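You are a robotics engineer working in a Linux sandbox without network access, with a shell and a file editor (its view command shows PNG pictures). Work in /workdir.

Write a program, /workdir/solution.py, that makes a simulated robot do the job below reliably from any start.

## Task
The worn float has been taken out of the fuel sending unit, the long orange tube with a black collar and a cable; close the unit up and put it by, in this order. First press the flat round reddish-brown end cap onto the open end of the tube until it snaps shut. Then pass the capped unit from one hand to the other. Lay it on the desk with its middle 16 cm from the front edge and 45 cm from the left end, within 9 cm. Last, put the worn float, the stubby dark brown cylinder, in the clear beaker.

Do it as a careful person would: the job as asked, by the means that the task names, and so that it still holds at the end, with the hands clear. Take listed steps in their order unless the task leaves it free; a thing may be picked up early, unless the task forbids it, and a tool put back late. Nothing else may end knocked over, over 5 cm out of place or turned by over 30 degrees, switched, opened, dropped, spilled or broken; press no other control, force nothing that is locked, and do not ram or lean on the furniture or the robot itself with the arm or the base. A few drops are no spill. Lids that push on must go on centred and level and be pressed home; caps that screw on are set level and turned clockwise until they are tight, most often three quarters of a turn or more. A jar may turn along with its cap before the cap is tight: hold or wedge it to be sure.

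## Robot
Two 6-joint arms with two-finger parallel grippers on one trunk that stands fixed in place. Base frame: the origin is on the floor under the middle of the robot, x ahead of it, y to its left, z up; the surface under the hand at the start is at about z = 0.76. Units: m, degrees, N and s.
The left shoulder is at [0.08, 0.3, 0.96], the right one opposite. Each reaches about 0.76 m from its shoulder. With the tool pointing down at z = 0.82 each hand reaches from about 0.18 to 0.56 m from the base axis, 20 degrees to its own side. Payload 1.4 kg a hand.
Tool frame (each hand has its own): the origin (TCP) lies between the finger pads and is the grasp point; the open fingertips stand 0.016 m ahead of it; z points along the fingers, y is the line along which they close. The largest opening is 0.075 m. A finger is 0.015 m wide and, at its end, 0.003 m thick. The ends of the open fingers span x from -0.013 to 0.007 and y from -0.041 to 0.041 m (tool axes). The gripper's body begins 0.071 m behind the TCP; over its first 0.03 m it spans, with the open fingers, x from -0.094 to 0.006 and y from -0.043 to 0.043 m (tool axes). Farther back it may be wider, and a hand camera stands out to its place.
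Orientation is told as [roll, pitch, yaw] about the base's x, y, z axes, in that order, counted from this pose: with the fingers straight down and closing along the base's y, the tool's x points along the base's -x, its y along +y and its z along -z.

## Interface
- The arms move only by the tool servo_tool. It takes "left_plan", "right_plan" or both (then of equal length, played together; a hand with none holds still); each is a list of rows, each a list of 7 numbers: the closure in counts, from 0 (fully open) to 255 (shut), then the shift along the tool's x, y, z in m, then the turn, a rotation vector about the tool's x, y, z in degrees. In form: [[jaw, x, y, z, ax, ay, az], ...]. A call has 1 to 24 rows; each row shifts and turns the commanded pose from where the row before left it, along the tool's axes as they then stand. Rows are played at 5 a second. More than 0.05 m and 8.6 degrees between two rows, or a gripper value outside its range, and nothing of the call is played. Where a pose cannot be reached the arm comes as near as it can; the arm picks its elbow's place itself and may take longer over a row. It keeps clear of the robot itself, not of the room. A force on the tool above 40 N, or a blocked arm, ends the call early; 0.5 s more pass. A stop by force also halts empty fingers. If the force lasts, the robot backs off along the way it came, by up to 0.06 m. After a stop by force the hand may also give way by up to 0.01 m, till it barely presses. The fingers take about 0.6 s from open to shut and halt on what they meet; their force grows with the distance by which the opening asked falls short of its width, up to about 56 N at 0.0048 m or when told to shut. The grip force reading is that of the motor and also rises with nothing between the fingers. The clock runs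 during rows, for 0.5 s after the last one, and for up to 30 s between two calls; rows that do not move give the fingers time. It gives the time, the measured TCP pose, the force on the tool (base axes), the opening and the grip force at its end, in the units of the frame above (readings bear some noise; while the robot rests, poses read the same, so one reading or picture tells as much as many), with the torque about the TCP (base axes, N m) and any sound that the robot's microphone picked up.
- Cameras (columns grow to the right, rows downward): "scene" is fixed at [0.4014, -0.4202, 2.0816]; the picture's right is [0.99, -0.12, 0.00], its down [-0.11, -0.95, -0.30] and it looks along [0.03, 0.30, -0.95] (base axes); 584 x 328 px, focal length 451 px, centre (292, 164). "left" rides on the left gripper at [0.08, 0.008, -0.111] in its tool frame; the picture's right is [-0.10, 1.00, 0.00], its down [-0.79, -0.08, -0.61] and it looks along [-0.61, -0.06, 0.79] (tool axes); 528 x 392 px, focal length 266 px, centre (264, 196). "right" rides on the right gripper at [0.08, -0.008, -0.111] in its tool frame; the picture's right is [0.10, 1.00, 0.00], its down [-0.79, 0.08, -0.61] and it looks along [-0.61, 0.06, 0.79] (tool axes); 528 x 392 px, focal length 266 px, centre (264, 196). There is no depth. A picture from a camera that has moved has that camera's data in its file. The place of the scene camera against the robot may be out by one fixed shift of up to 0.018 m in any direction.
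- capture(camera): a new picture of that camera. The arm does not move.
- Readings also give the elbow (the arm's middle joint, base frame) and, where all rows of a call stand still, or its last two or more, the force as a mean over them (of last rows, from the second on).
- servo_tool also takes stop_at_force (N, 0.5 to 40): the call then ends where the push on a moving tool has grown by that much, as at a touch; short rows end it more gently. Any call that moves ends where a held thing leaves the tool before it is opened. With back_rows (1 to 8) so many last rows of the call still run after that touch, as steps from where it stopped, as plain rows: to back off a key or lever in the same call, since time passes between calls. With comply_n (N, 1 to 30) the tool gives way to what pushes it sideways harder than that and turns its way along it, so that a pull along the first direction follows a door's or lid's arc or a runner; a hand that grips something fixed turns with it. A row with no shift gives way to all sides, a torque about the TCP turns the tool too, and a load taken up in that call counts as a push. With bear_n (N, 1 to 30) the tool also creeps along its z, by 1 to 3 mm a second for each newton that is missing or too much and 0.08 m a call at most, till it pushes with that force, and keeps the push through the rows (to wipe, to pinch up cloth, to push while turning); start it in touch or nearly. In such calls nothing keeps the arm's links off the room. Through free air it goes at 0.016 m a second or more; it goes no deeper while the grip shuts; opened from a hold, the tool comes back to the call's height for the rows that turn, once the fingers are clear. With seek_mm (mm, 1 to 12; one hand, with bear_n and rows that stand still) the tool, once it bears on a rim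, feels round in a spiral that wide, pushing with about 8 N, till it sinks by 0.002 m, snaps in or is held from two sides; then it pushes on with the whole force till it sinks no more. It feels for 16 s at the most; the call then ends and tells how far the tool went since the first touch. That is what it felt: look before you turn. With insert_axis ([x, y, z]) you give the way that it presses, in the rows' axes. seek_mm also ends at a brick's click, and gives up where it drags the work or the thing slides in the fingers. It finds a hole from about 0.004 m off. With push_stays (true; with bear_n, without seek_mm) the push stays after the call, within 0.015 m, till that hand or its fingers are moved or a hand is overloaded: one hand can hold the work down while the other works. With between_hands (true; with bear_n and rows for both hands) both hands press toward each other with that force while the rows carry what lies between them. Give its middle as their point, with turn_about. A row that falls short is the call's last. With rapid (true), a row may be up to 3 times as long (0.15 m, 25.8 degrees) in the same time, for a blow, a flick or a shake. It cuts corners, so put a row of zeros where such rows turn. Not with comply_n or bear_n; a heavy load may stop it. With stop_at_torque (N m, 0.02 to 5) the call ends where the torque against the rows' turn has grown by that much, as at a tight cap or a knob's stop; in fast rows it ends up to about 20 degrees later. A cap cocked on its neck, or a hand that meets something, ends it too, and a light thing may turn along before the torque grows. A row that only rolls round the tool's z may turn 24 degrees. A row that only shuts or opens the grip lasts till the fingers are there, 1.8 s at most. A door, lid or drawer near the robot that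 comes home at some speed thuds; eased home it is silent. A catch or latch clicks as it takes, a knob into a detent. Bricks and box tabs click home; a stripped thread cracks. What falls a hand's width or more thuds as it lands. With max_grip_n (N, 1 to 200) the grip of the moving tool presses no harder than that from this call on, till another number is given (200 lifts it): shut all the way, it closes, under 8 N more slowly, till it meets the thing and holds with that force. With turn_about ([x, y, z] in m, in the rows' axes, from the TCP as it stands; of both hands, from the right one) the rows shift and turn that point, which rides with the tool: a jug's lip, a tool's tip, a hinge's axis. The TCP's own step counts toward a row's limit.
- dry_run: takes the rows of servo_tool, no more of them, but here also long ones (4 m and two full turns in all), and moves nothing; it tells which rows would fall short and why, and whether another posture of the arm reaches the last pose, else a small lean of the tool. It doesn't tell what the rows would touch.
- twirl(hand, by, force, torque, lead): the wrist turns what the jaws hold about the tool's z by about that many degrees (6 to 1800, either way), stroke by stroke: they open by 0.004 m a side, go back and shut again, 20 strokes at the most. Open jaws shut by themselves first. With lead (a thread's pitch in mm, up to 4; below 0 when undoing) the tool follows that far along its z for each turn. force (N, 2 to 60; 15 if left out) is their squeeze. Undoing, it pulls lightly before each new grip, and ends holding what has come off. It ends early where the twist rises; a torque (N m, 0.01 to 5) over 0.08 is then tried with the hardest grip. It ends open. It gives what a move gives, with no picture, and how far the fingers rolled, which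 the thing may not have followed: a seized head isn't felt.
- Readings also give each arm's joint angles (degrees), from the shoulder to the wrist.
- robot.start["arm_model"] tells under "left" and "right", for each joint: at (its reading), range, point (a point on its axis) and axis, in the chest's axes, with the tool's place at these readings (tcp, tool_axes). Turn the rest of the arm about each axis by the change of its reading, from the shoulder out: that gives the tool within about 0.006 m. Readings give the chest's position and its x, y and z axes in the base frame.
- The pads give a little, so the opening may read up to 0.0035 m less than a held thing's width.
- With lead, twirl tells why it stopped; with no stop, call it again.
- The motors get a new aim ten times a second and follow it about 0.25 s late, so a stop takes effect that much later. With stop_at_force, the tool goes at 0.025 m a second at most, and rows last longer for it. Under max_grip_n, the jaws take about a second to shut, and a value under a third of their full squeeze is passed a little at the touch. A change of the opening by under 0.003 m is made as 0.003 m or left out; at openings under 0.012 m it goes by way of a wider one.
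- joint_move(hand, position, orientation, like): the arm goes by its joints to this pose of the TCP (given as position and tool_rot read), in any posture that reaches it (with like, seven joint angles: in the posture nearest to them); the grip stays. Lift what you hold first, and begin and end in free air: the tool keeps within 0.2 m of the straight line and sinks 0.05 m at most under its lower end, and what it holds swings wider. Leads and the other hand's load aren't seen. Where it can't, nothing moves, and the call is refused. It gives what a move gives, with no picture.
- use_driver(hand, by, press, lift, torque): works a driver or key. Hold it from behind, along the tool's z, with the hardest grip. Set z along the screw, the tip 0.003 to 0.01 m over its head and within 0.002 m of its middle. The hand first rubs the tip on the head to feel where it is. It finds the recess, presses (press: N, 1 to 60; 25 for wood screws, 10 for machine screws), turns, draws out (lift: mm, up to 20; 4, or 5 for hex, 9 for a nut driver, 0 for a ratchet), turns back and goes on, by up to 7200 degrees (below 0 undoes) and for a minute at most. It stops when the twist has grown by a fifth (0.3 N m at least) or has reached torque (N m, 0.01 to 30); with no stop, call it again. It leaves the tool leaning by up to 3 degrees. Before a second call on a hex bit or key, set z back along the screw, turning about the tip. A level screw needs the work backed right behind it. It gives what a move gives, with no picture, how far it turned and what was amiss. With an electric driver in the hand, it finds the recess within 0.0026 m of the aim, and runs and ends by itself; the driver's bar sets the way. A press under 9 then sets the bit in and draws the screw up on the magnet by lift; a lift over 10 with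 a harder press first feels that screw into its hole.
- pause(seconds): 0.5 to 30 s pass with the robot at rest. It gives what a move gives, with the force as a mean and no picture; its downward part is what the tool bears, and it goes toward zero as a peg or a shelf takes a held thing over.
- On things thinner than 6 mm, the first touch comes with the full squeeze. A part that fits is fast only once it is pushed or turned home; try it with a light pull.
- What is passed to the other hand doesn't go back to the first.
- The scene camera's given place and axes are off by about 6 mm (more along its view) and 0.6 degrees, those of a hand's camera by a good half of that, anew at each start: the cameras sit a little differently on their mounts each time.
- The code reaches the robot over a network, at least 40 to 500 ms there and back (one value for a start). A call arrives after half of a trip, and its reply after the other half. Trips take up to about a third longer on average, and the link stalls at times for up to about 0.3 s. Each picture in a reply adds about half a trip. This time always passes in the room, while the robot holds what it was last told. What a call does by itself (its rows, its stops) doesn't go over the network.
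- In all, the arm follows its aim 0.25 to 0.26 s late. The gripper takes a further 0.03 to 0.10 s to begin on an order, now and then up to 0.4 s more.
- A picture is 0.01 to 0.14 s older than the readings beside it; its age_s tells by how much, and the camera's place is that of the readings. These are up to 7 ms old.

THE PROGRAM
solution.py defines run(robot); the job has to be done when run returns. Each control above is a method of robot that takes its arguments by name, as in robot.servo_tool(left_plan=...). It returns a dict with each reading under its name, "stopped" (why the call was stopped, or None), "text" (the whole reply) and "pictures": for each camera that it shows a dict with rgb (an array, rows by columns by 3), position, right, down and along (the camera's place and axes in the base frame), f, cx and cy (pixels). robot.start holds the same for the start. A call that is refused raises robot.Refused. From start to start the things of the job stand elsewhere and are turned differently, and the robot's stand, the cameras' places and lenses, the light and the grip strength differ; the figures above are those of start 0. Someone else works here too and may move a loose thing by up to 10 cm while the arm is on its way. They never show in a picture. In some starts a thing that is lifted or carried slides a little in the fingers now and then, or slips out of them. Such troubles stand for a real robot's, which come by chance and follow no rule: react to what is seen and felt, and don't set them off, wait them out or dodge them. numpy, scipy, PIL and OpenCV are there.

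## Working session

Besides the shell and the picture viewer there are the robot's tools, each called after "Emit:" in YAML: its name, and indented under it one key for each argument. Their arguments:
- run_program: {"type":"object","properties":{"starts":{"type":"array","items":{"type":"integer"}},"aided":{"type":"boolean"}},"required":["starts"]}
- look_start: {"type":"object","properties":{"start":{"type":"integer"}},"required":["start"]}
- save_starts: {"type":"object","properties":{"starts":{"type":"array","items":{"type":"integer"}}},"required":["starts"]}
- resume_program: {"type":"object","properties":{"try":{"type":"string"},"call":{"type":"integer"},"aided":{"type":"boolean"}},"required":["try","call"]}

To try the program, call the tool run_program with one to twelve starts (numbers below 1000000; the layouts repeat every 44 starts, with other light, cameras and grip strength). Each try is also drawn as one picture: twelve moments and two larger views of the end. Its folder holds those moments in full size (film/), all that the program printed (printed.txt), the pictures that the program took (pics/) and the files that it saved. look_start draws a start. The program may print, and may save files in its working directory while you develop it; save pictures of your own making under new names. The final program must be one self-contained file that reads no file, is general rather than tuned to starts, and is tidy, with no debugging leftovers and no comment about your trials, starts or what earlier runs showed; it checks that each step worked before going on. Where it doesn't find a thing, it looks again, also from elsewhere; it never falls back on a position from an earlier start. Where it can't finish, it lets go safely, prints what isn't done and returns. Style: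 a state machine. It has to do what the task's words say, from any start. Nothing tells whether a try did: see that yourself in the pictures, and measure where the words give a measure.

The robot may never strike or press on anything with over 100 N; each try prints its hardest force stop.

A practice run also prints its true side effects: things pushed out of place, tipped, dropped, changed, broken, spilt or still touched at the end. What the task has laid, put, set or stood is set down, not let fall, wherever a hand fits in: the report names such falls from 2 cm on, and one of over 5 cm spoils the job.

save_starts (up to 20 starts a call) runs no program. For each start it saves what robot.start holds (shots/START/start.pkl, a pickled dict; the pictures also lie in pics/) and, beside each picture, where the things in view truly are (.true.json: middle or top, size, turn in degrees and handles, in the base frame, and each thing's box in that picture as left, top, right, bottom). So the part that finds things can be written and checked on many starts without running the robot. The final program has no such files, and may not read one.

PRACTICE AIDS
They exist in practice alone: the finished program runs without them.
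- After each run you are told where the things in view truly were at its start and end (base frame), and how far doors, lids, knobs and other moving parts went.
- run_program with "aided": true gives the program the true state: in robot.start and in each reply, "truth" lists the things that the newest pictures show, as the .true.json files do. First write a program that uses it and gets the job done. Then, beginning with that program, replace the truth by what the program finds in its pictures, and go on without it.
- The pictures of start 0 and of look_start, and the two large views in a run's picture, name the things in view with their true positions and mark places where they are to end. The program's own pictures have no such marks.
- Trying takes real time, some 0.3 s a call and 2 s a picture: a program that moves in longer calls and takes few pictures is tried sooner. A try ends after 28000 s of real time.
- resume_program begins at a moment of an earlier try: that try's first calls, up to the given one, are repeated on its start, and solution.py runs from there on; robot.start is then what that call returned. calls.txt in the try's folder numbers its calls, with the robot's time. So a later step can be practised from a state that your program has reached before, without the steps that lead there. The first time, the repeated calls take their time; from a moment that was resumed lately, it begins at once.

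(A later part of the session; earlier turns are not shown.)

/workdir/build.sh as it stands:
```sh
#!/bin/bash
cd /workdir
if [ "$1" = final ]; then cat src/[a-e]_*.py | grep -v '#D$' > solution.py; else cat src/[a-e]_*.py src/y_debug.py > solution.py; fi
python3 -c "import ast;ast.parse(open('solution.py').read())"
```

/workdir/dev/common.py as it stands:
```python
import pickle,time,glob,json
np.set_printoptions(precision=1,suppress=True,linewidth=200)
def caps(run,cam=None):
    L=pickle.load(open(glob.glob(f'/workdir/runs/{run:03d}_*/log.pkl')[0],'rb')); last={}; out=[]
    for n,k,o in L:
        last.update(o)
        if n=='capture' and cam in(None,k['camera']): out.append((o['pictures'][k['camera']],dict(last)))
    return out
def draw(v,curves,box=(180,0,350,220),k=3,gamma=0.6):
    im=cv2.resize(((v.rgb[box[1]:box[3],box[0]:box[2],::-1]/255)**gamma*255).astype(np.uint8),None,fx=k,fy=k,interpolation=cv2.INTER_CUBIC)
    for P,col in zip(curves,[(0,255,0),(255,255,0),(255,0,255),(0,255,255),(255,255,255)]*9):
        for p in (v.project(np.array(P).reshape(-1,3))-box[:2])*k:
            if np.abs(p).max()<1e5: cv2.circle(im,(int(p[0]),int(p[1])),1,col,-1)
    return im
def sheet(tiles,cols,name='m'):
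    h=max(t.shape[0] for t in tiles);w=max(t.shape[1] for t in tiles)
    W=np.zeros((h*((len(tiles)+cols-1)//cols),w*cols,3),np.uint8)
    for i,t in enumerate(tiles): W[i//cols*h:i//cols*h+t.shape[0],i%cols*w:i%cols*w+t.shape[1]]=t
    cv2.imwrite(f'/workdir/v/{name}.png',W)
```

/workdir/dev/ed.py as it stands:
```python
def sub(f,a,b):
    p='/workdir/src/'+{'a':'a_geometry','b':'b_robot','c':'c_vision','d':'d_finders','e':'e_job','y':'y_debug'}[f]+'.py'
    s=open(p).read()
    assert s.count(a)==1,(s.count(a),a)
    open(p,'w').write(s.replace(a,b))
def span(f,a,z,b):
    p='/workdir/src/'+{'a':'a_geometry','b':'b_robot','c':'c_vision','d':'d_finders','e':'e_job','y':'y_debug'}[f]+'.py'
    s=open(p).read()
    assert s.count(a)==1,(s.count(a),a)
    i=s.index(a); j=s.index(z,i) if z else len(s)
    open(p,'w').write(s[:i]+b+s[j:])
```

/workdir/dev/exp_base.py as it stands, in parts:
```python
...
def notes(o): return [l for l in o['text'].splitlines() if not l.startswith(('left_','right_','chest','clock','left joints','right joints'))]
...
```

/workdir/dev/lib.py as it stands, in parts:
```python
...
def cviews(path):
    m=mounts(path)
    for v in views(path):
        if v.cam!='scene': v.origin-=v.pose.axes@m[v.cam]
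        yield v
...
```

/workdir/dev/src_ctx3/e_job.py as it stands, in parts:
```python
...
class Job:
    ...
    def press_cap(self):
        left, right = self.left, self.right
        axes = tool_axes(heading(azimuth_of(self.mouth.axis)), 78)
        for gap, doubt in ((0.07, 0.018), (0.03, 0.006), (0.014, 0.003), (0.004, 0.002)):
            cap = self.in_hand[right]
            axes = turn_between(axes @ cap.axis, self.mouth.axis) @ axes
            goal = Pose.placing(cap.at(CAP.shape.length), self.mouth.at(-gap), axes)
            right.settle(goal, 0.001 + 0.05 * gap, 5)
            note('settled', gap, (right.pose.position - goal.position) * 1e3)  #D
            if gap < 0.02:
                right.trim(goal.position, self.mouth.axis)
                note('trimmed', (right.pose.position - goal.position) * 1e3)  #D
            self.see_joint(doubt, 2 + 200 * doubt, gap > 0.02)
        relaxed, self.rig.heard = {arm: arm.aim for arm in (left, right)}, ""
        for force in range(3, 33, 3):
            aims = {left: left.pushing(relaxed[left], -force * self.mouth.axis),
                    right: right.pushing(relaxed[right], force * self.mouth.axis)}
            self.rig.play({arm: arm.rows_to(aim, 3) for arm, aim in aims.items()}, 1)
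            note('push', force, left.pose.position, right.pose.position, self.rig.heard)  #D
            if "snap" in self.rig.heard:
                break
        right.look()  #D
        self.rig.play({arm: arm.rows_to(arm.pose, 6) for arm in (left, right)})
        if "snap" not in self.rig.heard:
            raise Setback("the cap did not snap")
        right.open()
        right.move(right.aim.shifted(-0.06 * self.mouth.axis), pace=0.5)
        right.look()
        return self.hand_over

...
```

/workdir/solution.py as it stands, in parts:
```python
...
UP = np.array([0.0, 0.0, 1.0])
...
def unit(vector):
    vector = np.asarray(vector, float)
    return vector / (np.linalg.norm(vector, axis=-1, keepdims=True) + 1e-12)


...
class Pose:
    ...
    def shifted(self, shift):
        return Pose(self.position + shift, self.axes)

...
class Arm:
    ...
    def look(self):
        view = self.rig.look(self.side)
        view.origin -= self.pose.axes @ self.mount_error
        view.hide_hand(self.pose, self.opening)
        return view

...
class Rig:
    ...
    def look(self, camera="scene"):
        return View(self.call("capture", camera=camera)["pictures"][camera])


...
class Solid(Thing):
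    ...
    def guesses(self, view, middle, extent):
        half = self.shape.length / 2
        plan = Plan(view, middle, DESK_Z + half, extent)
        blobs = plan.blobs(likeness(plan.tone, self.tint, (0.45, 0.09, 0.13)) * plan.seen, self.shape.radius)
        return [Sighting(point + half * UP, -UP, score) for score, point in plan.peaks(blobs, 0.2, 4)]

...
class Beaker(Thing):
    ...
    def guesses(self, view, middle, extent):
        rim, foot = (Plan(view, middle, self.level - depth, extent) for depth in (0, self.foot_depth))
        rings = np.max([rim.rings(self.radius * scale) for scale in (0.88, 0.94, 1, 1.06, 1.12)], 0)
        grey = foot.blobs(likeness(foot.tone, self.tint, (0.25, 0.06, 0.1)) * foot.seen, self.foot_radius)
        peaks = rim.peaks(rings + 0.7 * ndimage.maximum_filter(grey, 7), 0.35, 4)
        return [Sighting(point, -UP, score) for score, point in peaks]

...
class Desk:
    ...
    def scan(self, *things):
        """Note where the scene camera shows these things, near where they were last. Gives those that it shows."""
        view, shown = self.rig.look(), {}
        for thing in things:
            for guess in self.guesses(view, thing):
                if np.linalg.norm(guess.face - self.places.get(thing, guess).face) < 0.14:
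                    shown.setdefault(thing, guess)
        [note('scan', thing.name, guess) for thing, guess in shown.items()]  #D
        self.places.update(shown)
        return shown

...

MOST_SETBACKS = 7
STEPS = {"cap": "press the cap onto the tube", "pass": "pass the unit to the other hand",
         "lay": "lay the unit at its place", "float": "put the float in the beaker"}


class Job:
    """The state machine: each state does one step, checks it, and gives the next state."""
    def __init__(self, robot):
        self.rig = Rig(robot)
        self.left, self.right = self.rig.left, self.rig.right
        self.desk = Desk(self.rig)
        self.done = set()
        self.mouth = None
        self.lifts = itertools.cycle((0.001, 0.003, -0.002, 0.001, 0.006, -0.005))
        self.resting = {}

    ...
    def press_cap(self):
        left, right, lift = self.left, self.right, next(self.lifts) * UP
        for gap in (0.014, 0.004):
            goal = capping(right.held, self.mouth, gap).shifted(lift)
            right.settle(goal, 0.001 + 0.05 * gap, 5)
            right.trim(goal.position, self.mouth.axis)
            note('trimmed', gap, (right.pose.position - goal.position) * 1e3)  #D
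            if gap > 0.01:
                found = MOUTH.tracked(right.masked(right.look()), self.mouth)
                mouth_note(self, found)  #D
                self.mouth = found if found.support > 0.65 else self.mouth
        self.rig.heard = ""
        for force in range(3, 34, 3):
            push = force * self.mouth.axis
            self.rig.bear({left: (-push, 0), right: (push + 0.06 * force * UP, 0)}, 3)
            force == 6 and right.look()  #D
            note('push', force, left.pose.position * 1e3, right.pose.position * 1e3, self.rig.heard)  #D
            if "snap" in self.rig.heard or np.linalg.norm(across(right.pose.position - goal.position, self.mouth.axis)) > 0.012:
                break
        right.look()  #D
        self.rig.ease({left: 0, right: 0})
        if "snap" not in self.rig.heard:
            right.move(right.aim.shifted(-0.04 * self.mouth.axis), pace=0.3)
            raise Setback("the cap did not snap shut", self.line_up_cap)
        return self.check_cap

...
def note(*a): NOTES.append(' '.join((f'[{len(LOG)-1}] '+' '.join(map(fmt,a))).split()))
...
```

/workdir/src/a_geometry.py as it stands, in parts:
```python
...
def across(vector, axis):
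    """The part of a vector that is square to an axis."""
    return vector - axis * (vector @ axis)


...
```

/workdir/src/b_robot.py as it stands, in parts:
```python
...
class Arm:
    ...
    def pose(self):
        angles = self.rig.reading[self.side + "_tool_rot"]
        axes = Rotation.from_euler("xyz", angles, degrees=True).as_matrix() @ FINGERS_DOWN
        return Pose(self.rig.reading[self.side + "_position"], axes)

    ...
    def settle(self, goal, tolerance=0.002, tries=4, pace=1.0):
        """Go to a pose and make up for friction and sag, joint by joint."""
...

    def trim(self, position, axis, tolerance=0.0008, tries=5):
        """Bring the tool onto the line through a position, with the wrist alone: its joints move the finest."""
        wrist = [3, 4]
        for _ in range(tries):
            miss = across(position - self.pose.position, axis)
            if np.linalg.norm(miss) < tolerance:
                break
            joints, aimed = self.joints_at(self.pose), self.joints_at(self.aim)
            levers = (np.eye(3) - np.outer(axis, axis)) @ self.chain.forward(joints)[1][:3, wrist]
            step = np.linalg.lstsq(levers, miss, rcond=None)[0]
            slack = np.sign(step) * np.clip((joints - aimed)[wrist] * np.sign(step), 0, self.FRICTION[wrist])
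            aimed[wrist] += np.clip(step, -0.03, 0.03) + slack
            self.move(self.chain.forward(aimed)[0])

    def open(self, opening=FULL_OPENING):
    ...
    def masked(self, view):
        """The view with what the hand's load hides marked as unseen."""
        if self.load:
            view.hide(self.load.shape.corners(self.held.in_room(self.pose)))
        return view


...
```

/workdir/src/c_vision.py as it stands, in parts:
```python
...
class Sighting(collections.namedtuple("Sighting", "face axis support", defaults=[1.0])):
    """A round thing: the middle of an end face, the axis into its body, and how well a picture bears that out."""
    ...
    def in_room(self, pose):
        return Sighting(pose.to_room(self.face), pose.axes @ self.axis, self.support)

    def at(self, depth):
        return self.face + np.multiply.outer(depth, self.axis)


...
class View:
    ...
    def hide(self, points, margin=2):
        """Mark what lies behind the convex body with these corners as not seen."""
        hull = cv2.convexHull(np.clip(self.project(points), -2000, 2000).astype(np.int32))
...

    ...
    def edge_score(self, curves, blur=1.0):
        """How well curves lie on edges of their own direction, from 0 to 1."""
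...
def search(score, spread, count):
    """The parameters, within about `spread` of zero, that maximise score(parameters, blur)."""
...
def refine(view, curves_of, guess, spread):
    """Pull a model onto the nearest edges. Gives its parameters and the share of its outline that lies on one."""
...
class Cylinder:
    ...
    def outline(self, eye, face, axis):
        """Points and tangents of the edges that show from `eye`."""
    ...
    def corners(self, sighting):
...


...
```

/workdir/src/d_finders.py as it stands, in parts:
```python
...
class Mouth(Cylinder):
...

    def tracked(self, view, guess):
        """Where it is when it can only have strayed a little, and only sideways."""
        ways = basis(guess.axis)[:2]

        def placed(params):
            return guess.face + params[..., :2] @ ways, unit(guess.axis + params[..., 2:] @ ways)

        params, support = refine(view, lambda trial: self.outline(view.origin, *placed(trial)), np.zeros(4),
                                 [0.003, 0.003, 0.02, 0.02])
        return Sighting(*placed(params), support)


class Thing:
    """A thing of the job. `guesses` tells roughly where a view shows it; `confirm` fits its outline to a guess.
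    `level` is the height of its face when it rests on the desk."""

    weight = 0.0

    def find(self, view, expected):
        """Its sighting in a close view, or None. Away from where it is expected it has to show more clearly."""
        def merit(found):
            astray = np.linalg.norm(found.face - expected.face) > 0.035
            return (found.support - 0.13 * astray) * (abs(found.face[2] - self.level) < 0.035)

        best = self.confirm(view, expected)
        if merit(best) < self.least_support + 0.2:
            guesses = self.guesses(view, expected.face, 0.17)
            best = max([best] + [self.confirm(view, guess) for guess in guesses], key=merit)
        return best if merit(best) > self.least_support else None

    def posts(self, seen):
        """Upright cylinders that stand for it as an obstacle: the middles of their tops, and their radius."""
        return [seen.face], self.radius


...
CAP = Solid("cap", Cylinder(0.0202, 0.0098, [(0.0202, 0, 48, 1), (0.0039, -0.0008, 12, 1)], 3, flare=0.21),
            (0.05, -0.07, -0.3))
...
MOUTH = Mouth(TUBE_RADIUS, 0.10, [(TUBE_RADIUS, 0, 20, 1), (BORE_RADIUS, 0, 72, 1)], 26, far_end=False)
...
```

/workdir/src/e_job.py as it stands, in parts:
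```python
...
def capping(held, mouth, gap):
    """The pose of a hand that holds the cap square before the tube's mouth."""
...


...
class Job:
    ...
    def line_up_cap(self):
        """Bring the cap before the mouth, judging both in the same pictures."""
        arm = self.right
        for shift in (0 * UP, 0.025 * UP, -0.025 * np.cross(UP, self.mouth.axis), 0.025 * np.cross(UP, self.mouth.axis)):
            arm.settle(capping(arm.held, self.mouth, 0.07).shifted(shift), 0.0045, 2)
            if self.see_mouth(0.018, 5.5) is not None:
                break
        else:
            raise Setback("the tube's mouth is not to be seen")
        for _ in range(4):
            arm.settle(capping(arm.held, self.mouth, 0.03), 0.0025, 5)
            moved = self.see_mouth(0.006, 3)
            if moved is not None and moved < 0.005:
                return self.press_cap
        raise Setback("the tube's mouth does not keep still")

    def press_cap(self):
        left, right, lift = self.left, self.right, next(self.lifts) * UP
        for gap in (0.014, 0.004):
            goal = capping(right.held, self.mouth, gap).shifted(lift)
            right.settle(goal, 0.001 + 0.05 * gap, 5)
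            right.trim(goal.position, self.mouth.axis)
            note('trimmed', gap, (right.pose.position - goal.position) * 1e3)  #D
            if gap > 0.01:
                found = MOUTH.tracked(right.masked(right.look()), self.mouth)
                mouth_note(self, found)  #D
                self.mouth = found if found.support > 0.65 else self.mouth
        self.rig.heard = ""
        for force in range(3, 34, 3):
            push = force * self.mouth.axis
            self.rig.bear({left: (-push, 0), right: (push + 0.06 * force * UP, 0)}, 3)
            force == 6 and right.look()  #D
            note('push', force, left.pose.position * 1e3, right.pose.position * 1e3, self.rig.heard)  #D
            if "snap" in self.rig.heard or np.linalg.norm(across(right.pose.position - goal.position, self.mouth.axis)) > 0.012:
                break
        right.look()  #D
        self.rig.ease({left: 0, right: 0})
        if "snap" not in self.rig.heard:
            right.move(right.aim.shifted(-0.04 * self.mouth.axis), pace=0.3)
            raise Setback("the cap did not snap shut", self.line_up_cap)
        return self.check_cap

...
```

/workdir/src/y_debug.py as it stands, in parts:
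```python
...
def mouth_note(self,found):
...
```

```bash
cd /workdir && cat > dev/pr.py <<'E'
import sys,glob,re,numpy as np
def vec(s): return np.array(s.split(),float)
for d in sorted(sum([glob.glob(f'/workdir/runs/{a}') for a in sys.argv[1:]],[])):
    N=open(d+'/notes.txt').read().splitlines(); M=[];P=[];tr=None
    for l in N:
        m=re.search(r' mouth <\[(.*?)\] \[(.*?)\] (.*?)> moved \[(.*?)\] off \[(.*?)\] \[(.*?)\]',l)
        if m: M.append(m); c=l.split()[0]
        m=re.search(r'cap in right \S+ <\[(.*?)\] \[(.*?)\] (.*?)>',l)
        if m: cap=m
        m=re.search(r'trimmed 0.004 \[(.*?)\]',l)
        if m: tr=vec(m[1]); P=[]
        m=re.search(r'push (\d+) \[(.*?)\] \[(.*?)\]',l)
        if m: P.append((int(m[1]),vec(m[2]),vec(m[3])))
        if ('push' in l and 'snap' in l) or 'did not snap' in l:
            ax=vec(M[-1][2]); y=np.cross([0,0,1],ax); y/=np.linalg.norm(y); F=np.array([np.cross(ax,y),y,ax])
            f=lambda v:'['+' '.join(f'{x:.1f}' for x in v)+']'
            print(d.split('start')[1],c,'OK  ' if 'push' in l else 'FAIL','cap',cap[3],'m',M[-2][3],M[-1][3],'mv',f(vec(M[-2][4])),f(vec(M[-1][4])[:2]),'trim',f(F@tr),'R',*[f(F@(P[i][2]-P[0][2])) for i in (1,3)],'L',f(F@(P[3][1]-P[0][1])))
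E
python3 dev/pr.py '037_*'
```

```text
23 [53] FAIL cap 0.84 m 0.96 0.80 mv [1.6 0.5 -0.0] [0.5 1.8] trim [-0.6 -0.3 -0.1] R [-2.7 0.8 1.2] [-3.5 1.2 1.5] L [-0.3 -1.1 -5.7]
23 [89] FAIL cap 0.85 m 0.96 0.95 mv [-0.2 -0.3 0.2] [0.3 -1.5] trim [0.2 -0.1 0.3] R [0.1 0.2 0.2] [0.1 1.5 0.1] L [0.1 -0.2 -3.1]
23 [122] OK   cap 0.85 m 0.96 0.71 mv [1.7 1.7 -3.5] [-1.7 -1.6] trim [-0.3 -0.1 0.3] R [-0.2 0.4 0.0] [-1.0 0.4 0.9] L [-0.4 -0.7 -3.1]
24 [56] OK   cap 0.77 m 0.96 0.90 mv [1.6 1.5 -2.7] [0.0 0.1] trim [-0.1 0.7 -0.2] R [0.3 0.3 0.2] [0.9 0.5 0.1] L [0.4 -0.3 -2.9]
25 [51] FAIL cap 0.85 m 0.97 0.69 mv [-0.3 -1.8 -0.1] [-0.0 2.3] trim [0.7 0.4 0.3] R [-0.1 0.5 0.2] [-2.7 2.2 0.6] L [-1.0 0.5 -4.0]
25 [82] OK   cap 0.84 m 0.99 0.97 mv [-1.2 1.9 -0.5] [-0.1 0.2] trim [0.3 -0.2 -0.1] R [-0.2 0.1 0.2] [-0.6 0.8 0.8] L [-0.3 -0.3 -3.0]
26 [50] OK   cap 0.86 m 0.91 0.92 mv [0.7 -0.7 0.7] [0.2 1.7] trim [-0.5 0.3 0.3] R [-1.3 0.9 0.4] [-2.3 1.3 0.4] L [-1.2 0.6 -3.2]
27 [53] FAIL cap 0.89 m 0.96 0.93 mv [0.3 -0.3 0.3] [-0.5 1.7] trim [0.0 0.6 0.1] R [-0.8 1.7 0.7] [-1.7 2.8 1.1] L [-0.5 -0.0 -4.1]
27 [80] OK   cap 0.90 m 0.98 0.97 mv [-0.5 1.7 -0.3] [0.3 -0.6] trim [-0.6 0.1 -0.1] R [0.1 0.4 -0.2] [0.2 0.5 -0.0] L [-0.2 -1.1 -4.0]
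28 [64] OK   cap 0.81 m 0.95 0.89 mv [1.7 2.6 -0.7] [0.4 0.1] trim [0.4 -0.1 -0.1] R [-0.2 0.3 0.5] [-0.5 0.3 1.1] L [-0.0 -0.8 -2.9]
29 [53] OK   cap 0.93 m 0.98 0.96 mv [-2.3 -1.2 -2.9] [0.1 -1.2] trim [0.2 -0.6 0.4] R [0.2 0.2 0.1] [-0.1 1.3 0.4] L [-0.2 -0.4 -3.7]
30 [51] FAIL cap 0.83 m 0.97 0.95 mv [-1.9 -1.9 -1.1] [-0.8 0.3] trim [-0.2 -0.7 0.3] R [-0.1 0.2 0.1] [0.1 1.9 0.2] L [-0.0 -0.3 -3.0]
30 [79] FAIL cap 0.81 m 0.97 0.96 mv [-0.4 0.7 -2.0] [-0.4 -1.5] trim [-0.5 0.3 0.2] R [-0.1 0.5 0.3] [-0.7 1.6 0.2] L [-0.2 -0.2 -2.7]
30 [106] OK   cap 0.79 m 0.98 0.87 mv [-1.5 1.4 0.1] [-0.6 -0.7] trim [0.7 0.1 0.1] R [-0.1 0.0 -0.1] [0.5 0.6 0.0] L [0.3 -0.4 -2.8]
31 [59] FAIL cap 0.86 m 0.99 0.55 mv [-0.3 -1.6 -0.4] [-2.4 1.1] trim [-0.1 -0.4 -0.2] R [-0.2 0.5 0.2] [-0.2 1.8 0.4] L [-0.3 0.0 -2.8]
31 [86] OK   cap 0.86 m 0.95 0.91 mv [-0.5 1.8 -0.8] [-0.9 -0.2] trim [-1.2 0.9 0.3] R [-0.1 -0.0 -0.0] [-0.2 0.8 0.0] L [-0.4 -0.5 -3.4]
32 [52] OK   cap 0.85 m 1.00 0.84 mv [0.3 1.4 -0.9] [-0.3 0.1] trim [-0.1 0.3 -0.1] R [-0.6 0.2 0.3] [-1.0 0.7 0.3] L [-0.4 0.1 -3.1]
33 [49] FAIL cap 0.79 m 0.99 0.73 mv [1.4 1.3 -0.8] [-1.3 -1.9] trim [0.4 0.0 -0.2] R [-1.1 0.5 0.6] [-2.6 1.1 1.5] L [-0.8 -0.5 -2.7]
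33 [82] FAIL cap 0.77 m 0.97 0.96 mv [1.0 -0.1 -2.4] [-0.1 -0.1] trim [0.6 -0.4 -0.4] R [-0.4 0.4 0.3] [-1.4 1.7 0.8] L [-0.5 -0.1 -2.8]
33 [111] OK   cap 0.81 m 0.97 0.84 mv [1.6 1.0 -2.5] [-0.3 -0.4] trim [0.5 0.2 0.2] R [-0.3 0.3 -0.0] [-0.2 0.9 0.2] L [0.1 -0.2 -2.8]
34 [51] OK   cap 0.90 m 0.98 0.96 mv [-0.5 1.4 -0.6] [-1.3 0.2] trim [-0.6 -0.1 -0.3] R [1.1 -0.1 0.2] [0.5 0.4 0.5] L [-0.0 -0.1 -3.0]
```

```bash
cd /workdir && python3 - <<'E'
exec(open('dev/ed.py').read())
sub('e','''        self.lifts = itertools.cycle((0.001, 0.003, -0.002, 0.001, 0.006, -0.005))
''','''        self.nudges = itertools.cycle(PRESS_NUDGES)
''')
sub('e','''MOST_SETBACKS = 7
''','''MOST_SETBACKS = 7
# To the left and upward, for each try at pressing the cap on.
PRESS_NUDGES = 0.001 * np.array([(0, 1), (0, 3), (0, -2), (0, 1), (0, 6), (0, -5)])
''')
sub('e','''        left, right, lift = self.left, self.right, next(self.lifts) * UP
''','''        left, right = self.left, self.right
        nudge = next(self.nudges) @ [unit(np.cross(UP, self.mouth.axis)), UP]
''')
sub('e','.shifted(lift)','.shifted(nudge)')
span('e','''        view, shown = self.rig.look(), {}''','''        [note('scan\'''','''        view, shown = self.rig.look(), {}
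        for thing in things:
            for guess in self.guesses(view, thing):
                taken = any(np.linalg.norm(guess.face - other.face) < 0.035 for other in shown.values())
                if not taken and np.linalg.norm(guess.face - self.places.get(thing, guess).face) < 0.14:
                    shown.setdefault(thing, guess)
''')
E
cat > src/x_window.py <<'E'

SIGN=1
def _run(robot):
    job = Job(robot); state=job.survey
    def lifts():
        for l in (4,3,2,1,0,-1,-2,-3,-4):
            note('LIFT',l*SIGN); yield np.array([l*SIGN/1e3,0.001])
    job.nudges=lifts()
    while state and 'cap' not in job.done:
        TAG[0] = state.__name__
        try: state=state()
        except Setback as s: note('SETBACK',s.reason); state=s.next_state
E
sed -i 's/^SIGN=1/SIGN=-1/' src/x_window.py; ./build.sh && python3 dev/lint.py && cat src/x_window.py >> solution.py; python3 dev/show.py 6 215 105 315 205 2 037_start30:51,59,79,89,106,114 037_start33:49,56,82,91,111,119 037_start27:53,61,80,88 037_start23:89,99
```

```text
undefined set()
unknown attrs []
unused defs ['truth']
unused globals ['RIG']
```

View /workdir/v/m.png

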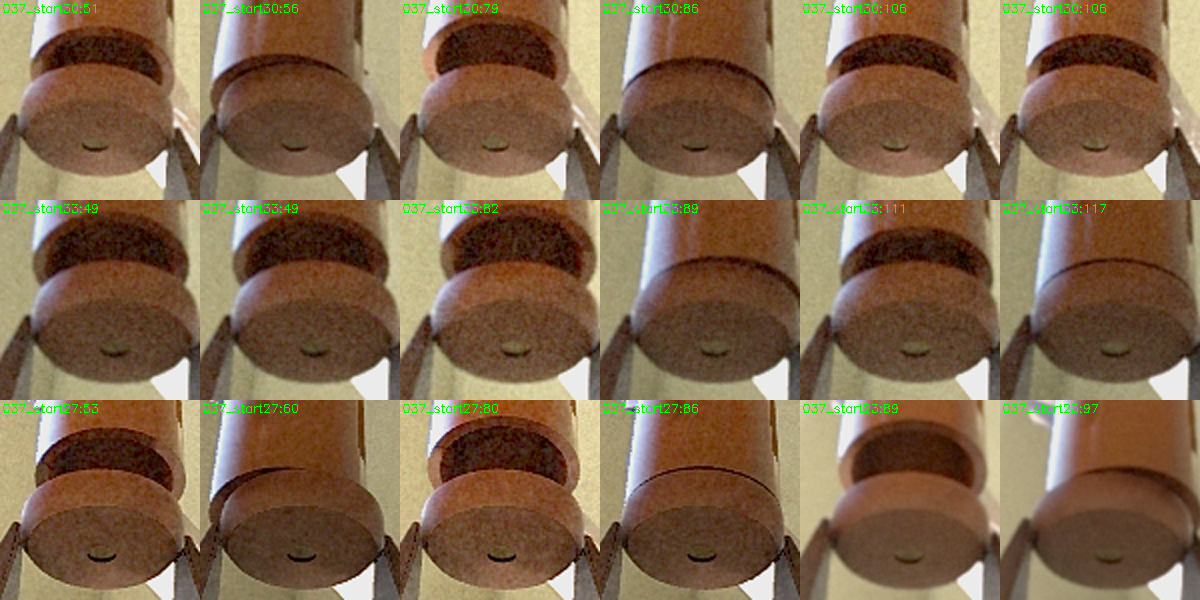

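```bash
cd /workdir && python3 - <<'E'
exec(open('dev/ed.py').read())
span('d','''    def tracked(self, view, guess):''','''

class Thing''','''    def tracked(self, view, guess):
        """Where it is when it can only have strayed a little, and mostly sideways."""
        left = unit(np.cross(UP, guess.axis))
        ways, spread = np.array([left, np.cross(guess.axis, left)]), [0.003, 0.001, 0.015, 0.01]

        def placed(params):
            return guess.face + params[..., :2] @ ways, unit(guess.axis + params[..., 2:] @ ways)

        def curves_of(params):
            return self.outline(view.origin, *placed(params))

        params = search(lambda trials, blur: view.edge_score(curves_of(trials), blur), spread, 1500)
        params, support = refine(view, curves_of, params, spread)
        return Sighting(*placed(params), support)
''')
E
cat > dev/pc.py <<'E'
exec(open('/workdir/dev/lib.py').read())
import sys,re
def vec(s): return np.array(s.split(),float)
out=[]
for d in sorted(sum([glob.glob(f'/workdir/runs/{a}') for a in sys.argv[1:]],[])):
    r=d.split('/')[-1]; N=open(d+'/notes.txt').read().splitlines(); V={v.call:v for v in cviews(r)}
    for l in N:
        m=re.search(r' mouth <\[(.*?)\] \[(.*?)\] (.*?)>',l)
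        if m and float(m[3])>0.65: mouth=Sighting(vec(m[1])/1e3,unit(vec(m[2])))
        m=re.search(r'cap in right \S+ <\[(.*?)\] \[(.*?)\] (.*?)>',l)
        if m and float(m[3])>0.7: held=Sighting(vec(m[1])/1e3,unit(vec(m[2])))
        m=re.match(r'\[(\d+)\] push 6 ',l)
        if m:
            v=V[int(m[1])]; cap=held.in_room(v.pose); v.hide(CAP.shape.corners(cap)); f=MOUTH.tracked(v,mouth)
            left=unit(np.cross(UP,mouth.axis)); F=np.array([left,np.cross(mouth.axis,left),mouth.axis])
            off=F@(cap.at(0.0098)-f.face)*1e3; ang=np.degrees(F@(cap.axis-f.axis))[:2]
        if ('push' in l and 'snap' in l) or 'did not snap' in l:
            out.append((round(off[0],1),'ok  ' if 'push' in l else 'FAIL',r[:4]+r[9:],v.call,off[1:].round(1),ang.round(1),round(f.support,2)))
for o in sorted(out,key=lambda o:o[0]): print(*o)
E
python3 dev/pc.py '037_*' '027_*' '035_start19' '036*'
```

```text
Traceback (most recent call last):
  File "/workdir/dev/pc.py", line 14, in <module>
    v=V[int(m[1])]; cap=held.in_room(v.pose); v.hide(CAP.shape.corners(cap)); f=MOUTH.tracked(v,mouth)
      ~^^^^^^^^^^^
KeyError: 63
```

```bash
cd /workdir && python3 dev/pc.py '037_*' '035_start19' '036*'
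```

```text
-2.9 FAIL 037_23 97 [ 3. -5.] [-0.3  0.6] 0.61
-1.6 FAIL 037_33 89 [ 1.6 -5. ] [-0.2  0.4] 0.74
-1.5 ok   037_25 87 [ 2.4 -5.1] [0.1 0.6] 0.8
-1.2 FAIL 037_33 59 [-1.5 -1.8] [0.3 0. ] 0.96
-1.0 ok   037_23 127 [-1.9 -1.8] [0.5 0.4] 0.98
-0.3 ok   037_34 57 [-0.9 -2.5] [-0.3 -0.3] 0.96
-0.2 ok   037_28 70 [-0.5 -1.8] [ 0.2 -0.2] 0.96
0.1 ok   037_27 86 [ 0.4 -5.4] [0.1 0.3] 0.84
0.2 ok   035_19 55 [-0.3 -2.6] [-0.1 -0.1] 0.89
0.2 ok   036_22 60 [ 1.4 -2.3] [ 0.1 -0.6] 0.98
0.3 ok   037_26 56 [-1.5 -3.2] [-0.1  0.2] 1.0
0.3 FAIL 037_31 66 [-5.1 -2.4] [-0.5 -1.3] 1.0
0.3 ok   037_33 117 [-0.5 -2.6] [-0.1  0.3] 0.96
0.4 FAIL 037_30 86 [ 2.  -5.2] [0.3 0.9] 0.79
0.4 ok   037_32 58 [ 0.1 -3.7] [ 0.1 -0.1] 0.88
0.5 ok   037_30 117 [-0.3 -2.7] [-0.   0.5] 0.98
0.8 ok   037_29 58 [-0.3 -2.9] [-0.2 -0.4] 0.84
1.3 ok   037_31 96 [ 0.3 -5.1] [ 0.1 -0.2] 0.87
2.5 FAIL 037_23 62 [-4.6 -2.9] [ 0.1 -1.1] 0.96
2.8 ok   037_24 61 [-0.3 -3.2] [ 0.1 -0.7] 0.77
3.8 FAIL 037_30 56 [ 0.5 -2.6] [-0.2 -0.2] 0.97
3.9 FAIL 037_25 58 [-1.5 -2.7] [-0.8 -0.4] 0.93
4.5 FAIL 037_27 60 [ 0.7 -3.3] [-0.3 -0. ] 0.84
```

```bash
cd /workdir && python3 - <<'E'
exec(open('dev/ed.py').read())
span('e','''    def press_cap(self):''','''        self.rig.heard = ""''','''    def centre_cap(self):
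        """Bring the cap almost into touch, and trim its place until the picture shows it centred."""
        arm, axis = self.right, self.mouth.axis
        leftward = unit(np.cross(UP, axis))
        nudge = next(self.nudges) @ [leftward, UP]
        for gap in (0.014, 0.004):
            arm.settle(capping(arm.held, self.mouth, gap).shifted(nudge), 0.0012 + 0.05 * gap)
        for _ in range(8):
            found = MOUTH.tracked(arm.masked(arm.look()), self.mouth)
            mouth_note(self, found)  #D
            if found.support > 0.6:
                self.mouth = Sighting(found.face, axis)
            goal = capping(arm.held, self.mouth, gap).position + nudge
            miss = across(goal - arm.pose.position, axis)
            if abs(miss @ leftward) < 0.0006 and np.linalg.norm(miss) < 0.0014:
                break
            arm.trim(goal, axis)
        return self.press_cap

    def press_cap(self):
        """Press with both hands against each other, harder and harder, until the snap is heard."""
        left, right = self.left, self.right
        start = right.pose.position
        note('trimmed', 0.004, np.zeros(3))  #D
''')
sub('e','''            if "snap" in self.rig.heard or np.linalg.norm(across(right.pose.position - goal.position, self.mouth.axis)) > 0.012:
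''','''            skidded = np.linalg.norm(across(right.pose.position - start, self.mouth.axis)) > 0.012
            if skidded or "snap" in self.rig.heard:
''')
sub('e','''            if moved is not None and moved < 0.005:
                return self.press_cap''','''            if moved is not None and moved < 0.005:
                return self.centre_cap''')
sub('b','def trim(self, position, axis, tolerance=0.0008, tries=5):','def trim(self, position, axis, tolerance=0.0005, tries=3):')
E
./build.sh; python3 dev/lint.py
```

```text
undefined set()
unknown attrs []
unused defs ['truth']
unused globals ['RIG']
```

Emit:
run_program:
  starts: [33]

```text
start 33: the program ran to its end; ended at 175 s after 128 calls; force stops 0; side effects: none; picture: runs/041_start33/film.png
truly, at the start (base frame, m): fuel sending unit middle [0.437, 0.212, 0.794], turned -164.0 degrees; desk front top [0.385, -0.292, 0.76], turned -94.0 degrees; old sender float middle [0.29, -0.078, 0.775], turned -63.0 degrees; lab beaker middle [0.422, -0.253, 0.807], turned -155.0 degrees; sender connector middle [0.336, 0.18, 0.767], turned 63.0 degrees; connector latch middle [0.319, 0.172, 0.767], turned to -0.0 degrees (shut 0.0, open 14.0); sender cable middle [0.491, 0.125, 0.782]; fuse holder cap middle [0.628, -0.283, 0.821], turned -94.0 degrees; tester switch middle [0.631, -0.242, 0.814], turned to -10.0 degrees (shut -10.0, open 10.0); one amp fuse middle [0.641, -0.352, 0.767], turned -99.0 degrees; fuse dish middle [0.639, -0.377, 0.77], turned -94.0 degrees; fuel gauge tester middle [0.661, -0.233, 0.795], turned -94.0 degrees; one amp fuse middle [0.644, -0.364, 0.767], turned -94.0 degrees; sender end cap middle [0.404, -0.043, 0.765], turned -94.0 degrees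; test probe middle [0.568, -0.044, 0.768], turned 104.0 degrees; tester battery middle [0.706, -0.191, 0.796], turned -94.0 degrees
truly, at the end (base frame, m): fuel sending unit middle [0.425, 0.045, 0.794], turned -169.0 degrees; desk front top [0.385, -0.292, 0.76], turned -94.0 degrees; old sender float middle [0.413, -0.258, 0.779], turned -102.0 degrees; lab beaker middle [0.42, -0.255, 0.807], turned -157.0 degrees
truly, parts that move: connector latch turns from 0 (shut) to 14 (open) degrees: -0 at the start, -0 to -0 on the way, -0 at the end; tester switch turns from -10 (shut) to 10 (open) degrees: -10 at the start, -10 to -10 on the way, -10 at the end; fuel gauge needle turns from 0 (shut) to 100 (open) degrees: -0 at the start, -0 to -0 on the way, -0 at the end; multimeter dial turns from 0 (shut) to 135 (open) degrees: 0 at the start, 0 to 0 on the way, 0 at the end; caliper slider slides from 0 (shut) to 150 (open) mm: 0 at the start, 0 to 0 on the way, 0 at the end; keyboard tray slides from 0 (shut) to 280 (open) mm: 0 at the start, 0 to 0 on the way, 0 at the end
```

```bash
cd /workdir && grep -E 'mouth|SETB|snap' runs/038_start33/notes.txt | sed -E 's/<\[[^]]*\] \[[^]]*\] ([0-9.]+)> moved/\1 moved/; s/ was .*//' | cut -c1-130; python3 dev/pc.py '038*'
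```

```text
grep: runs/038_start33/notes.txt: No such file or directory
```

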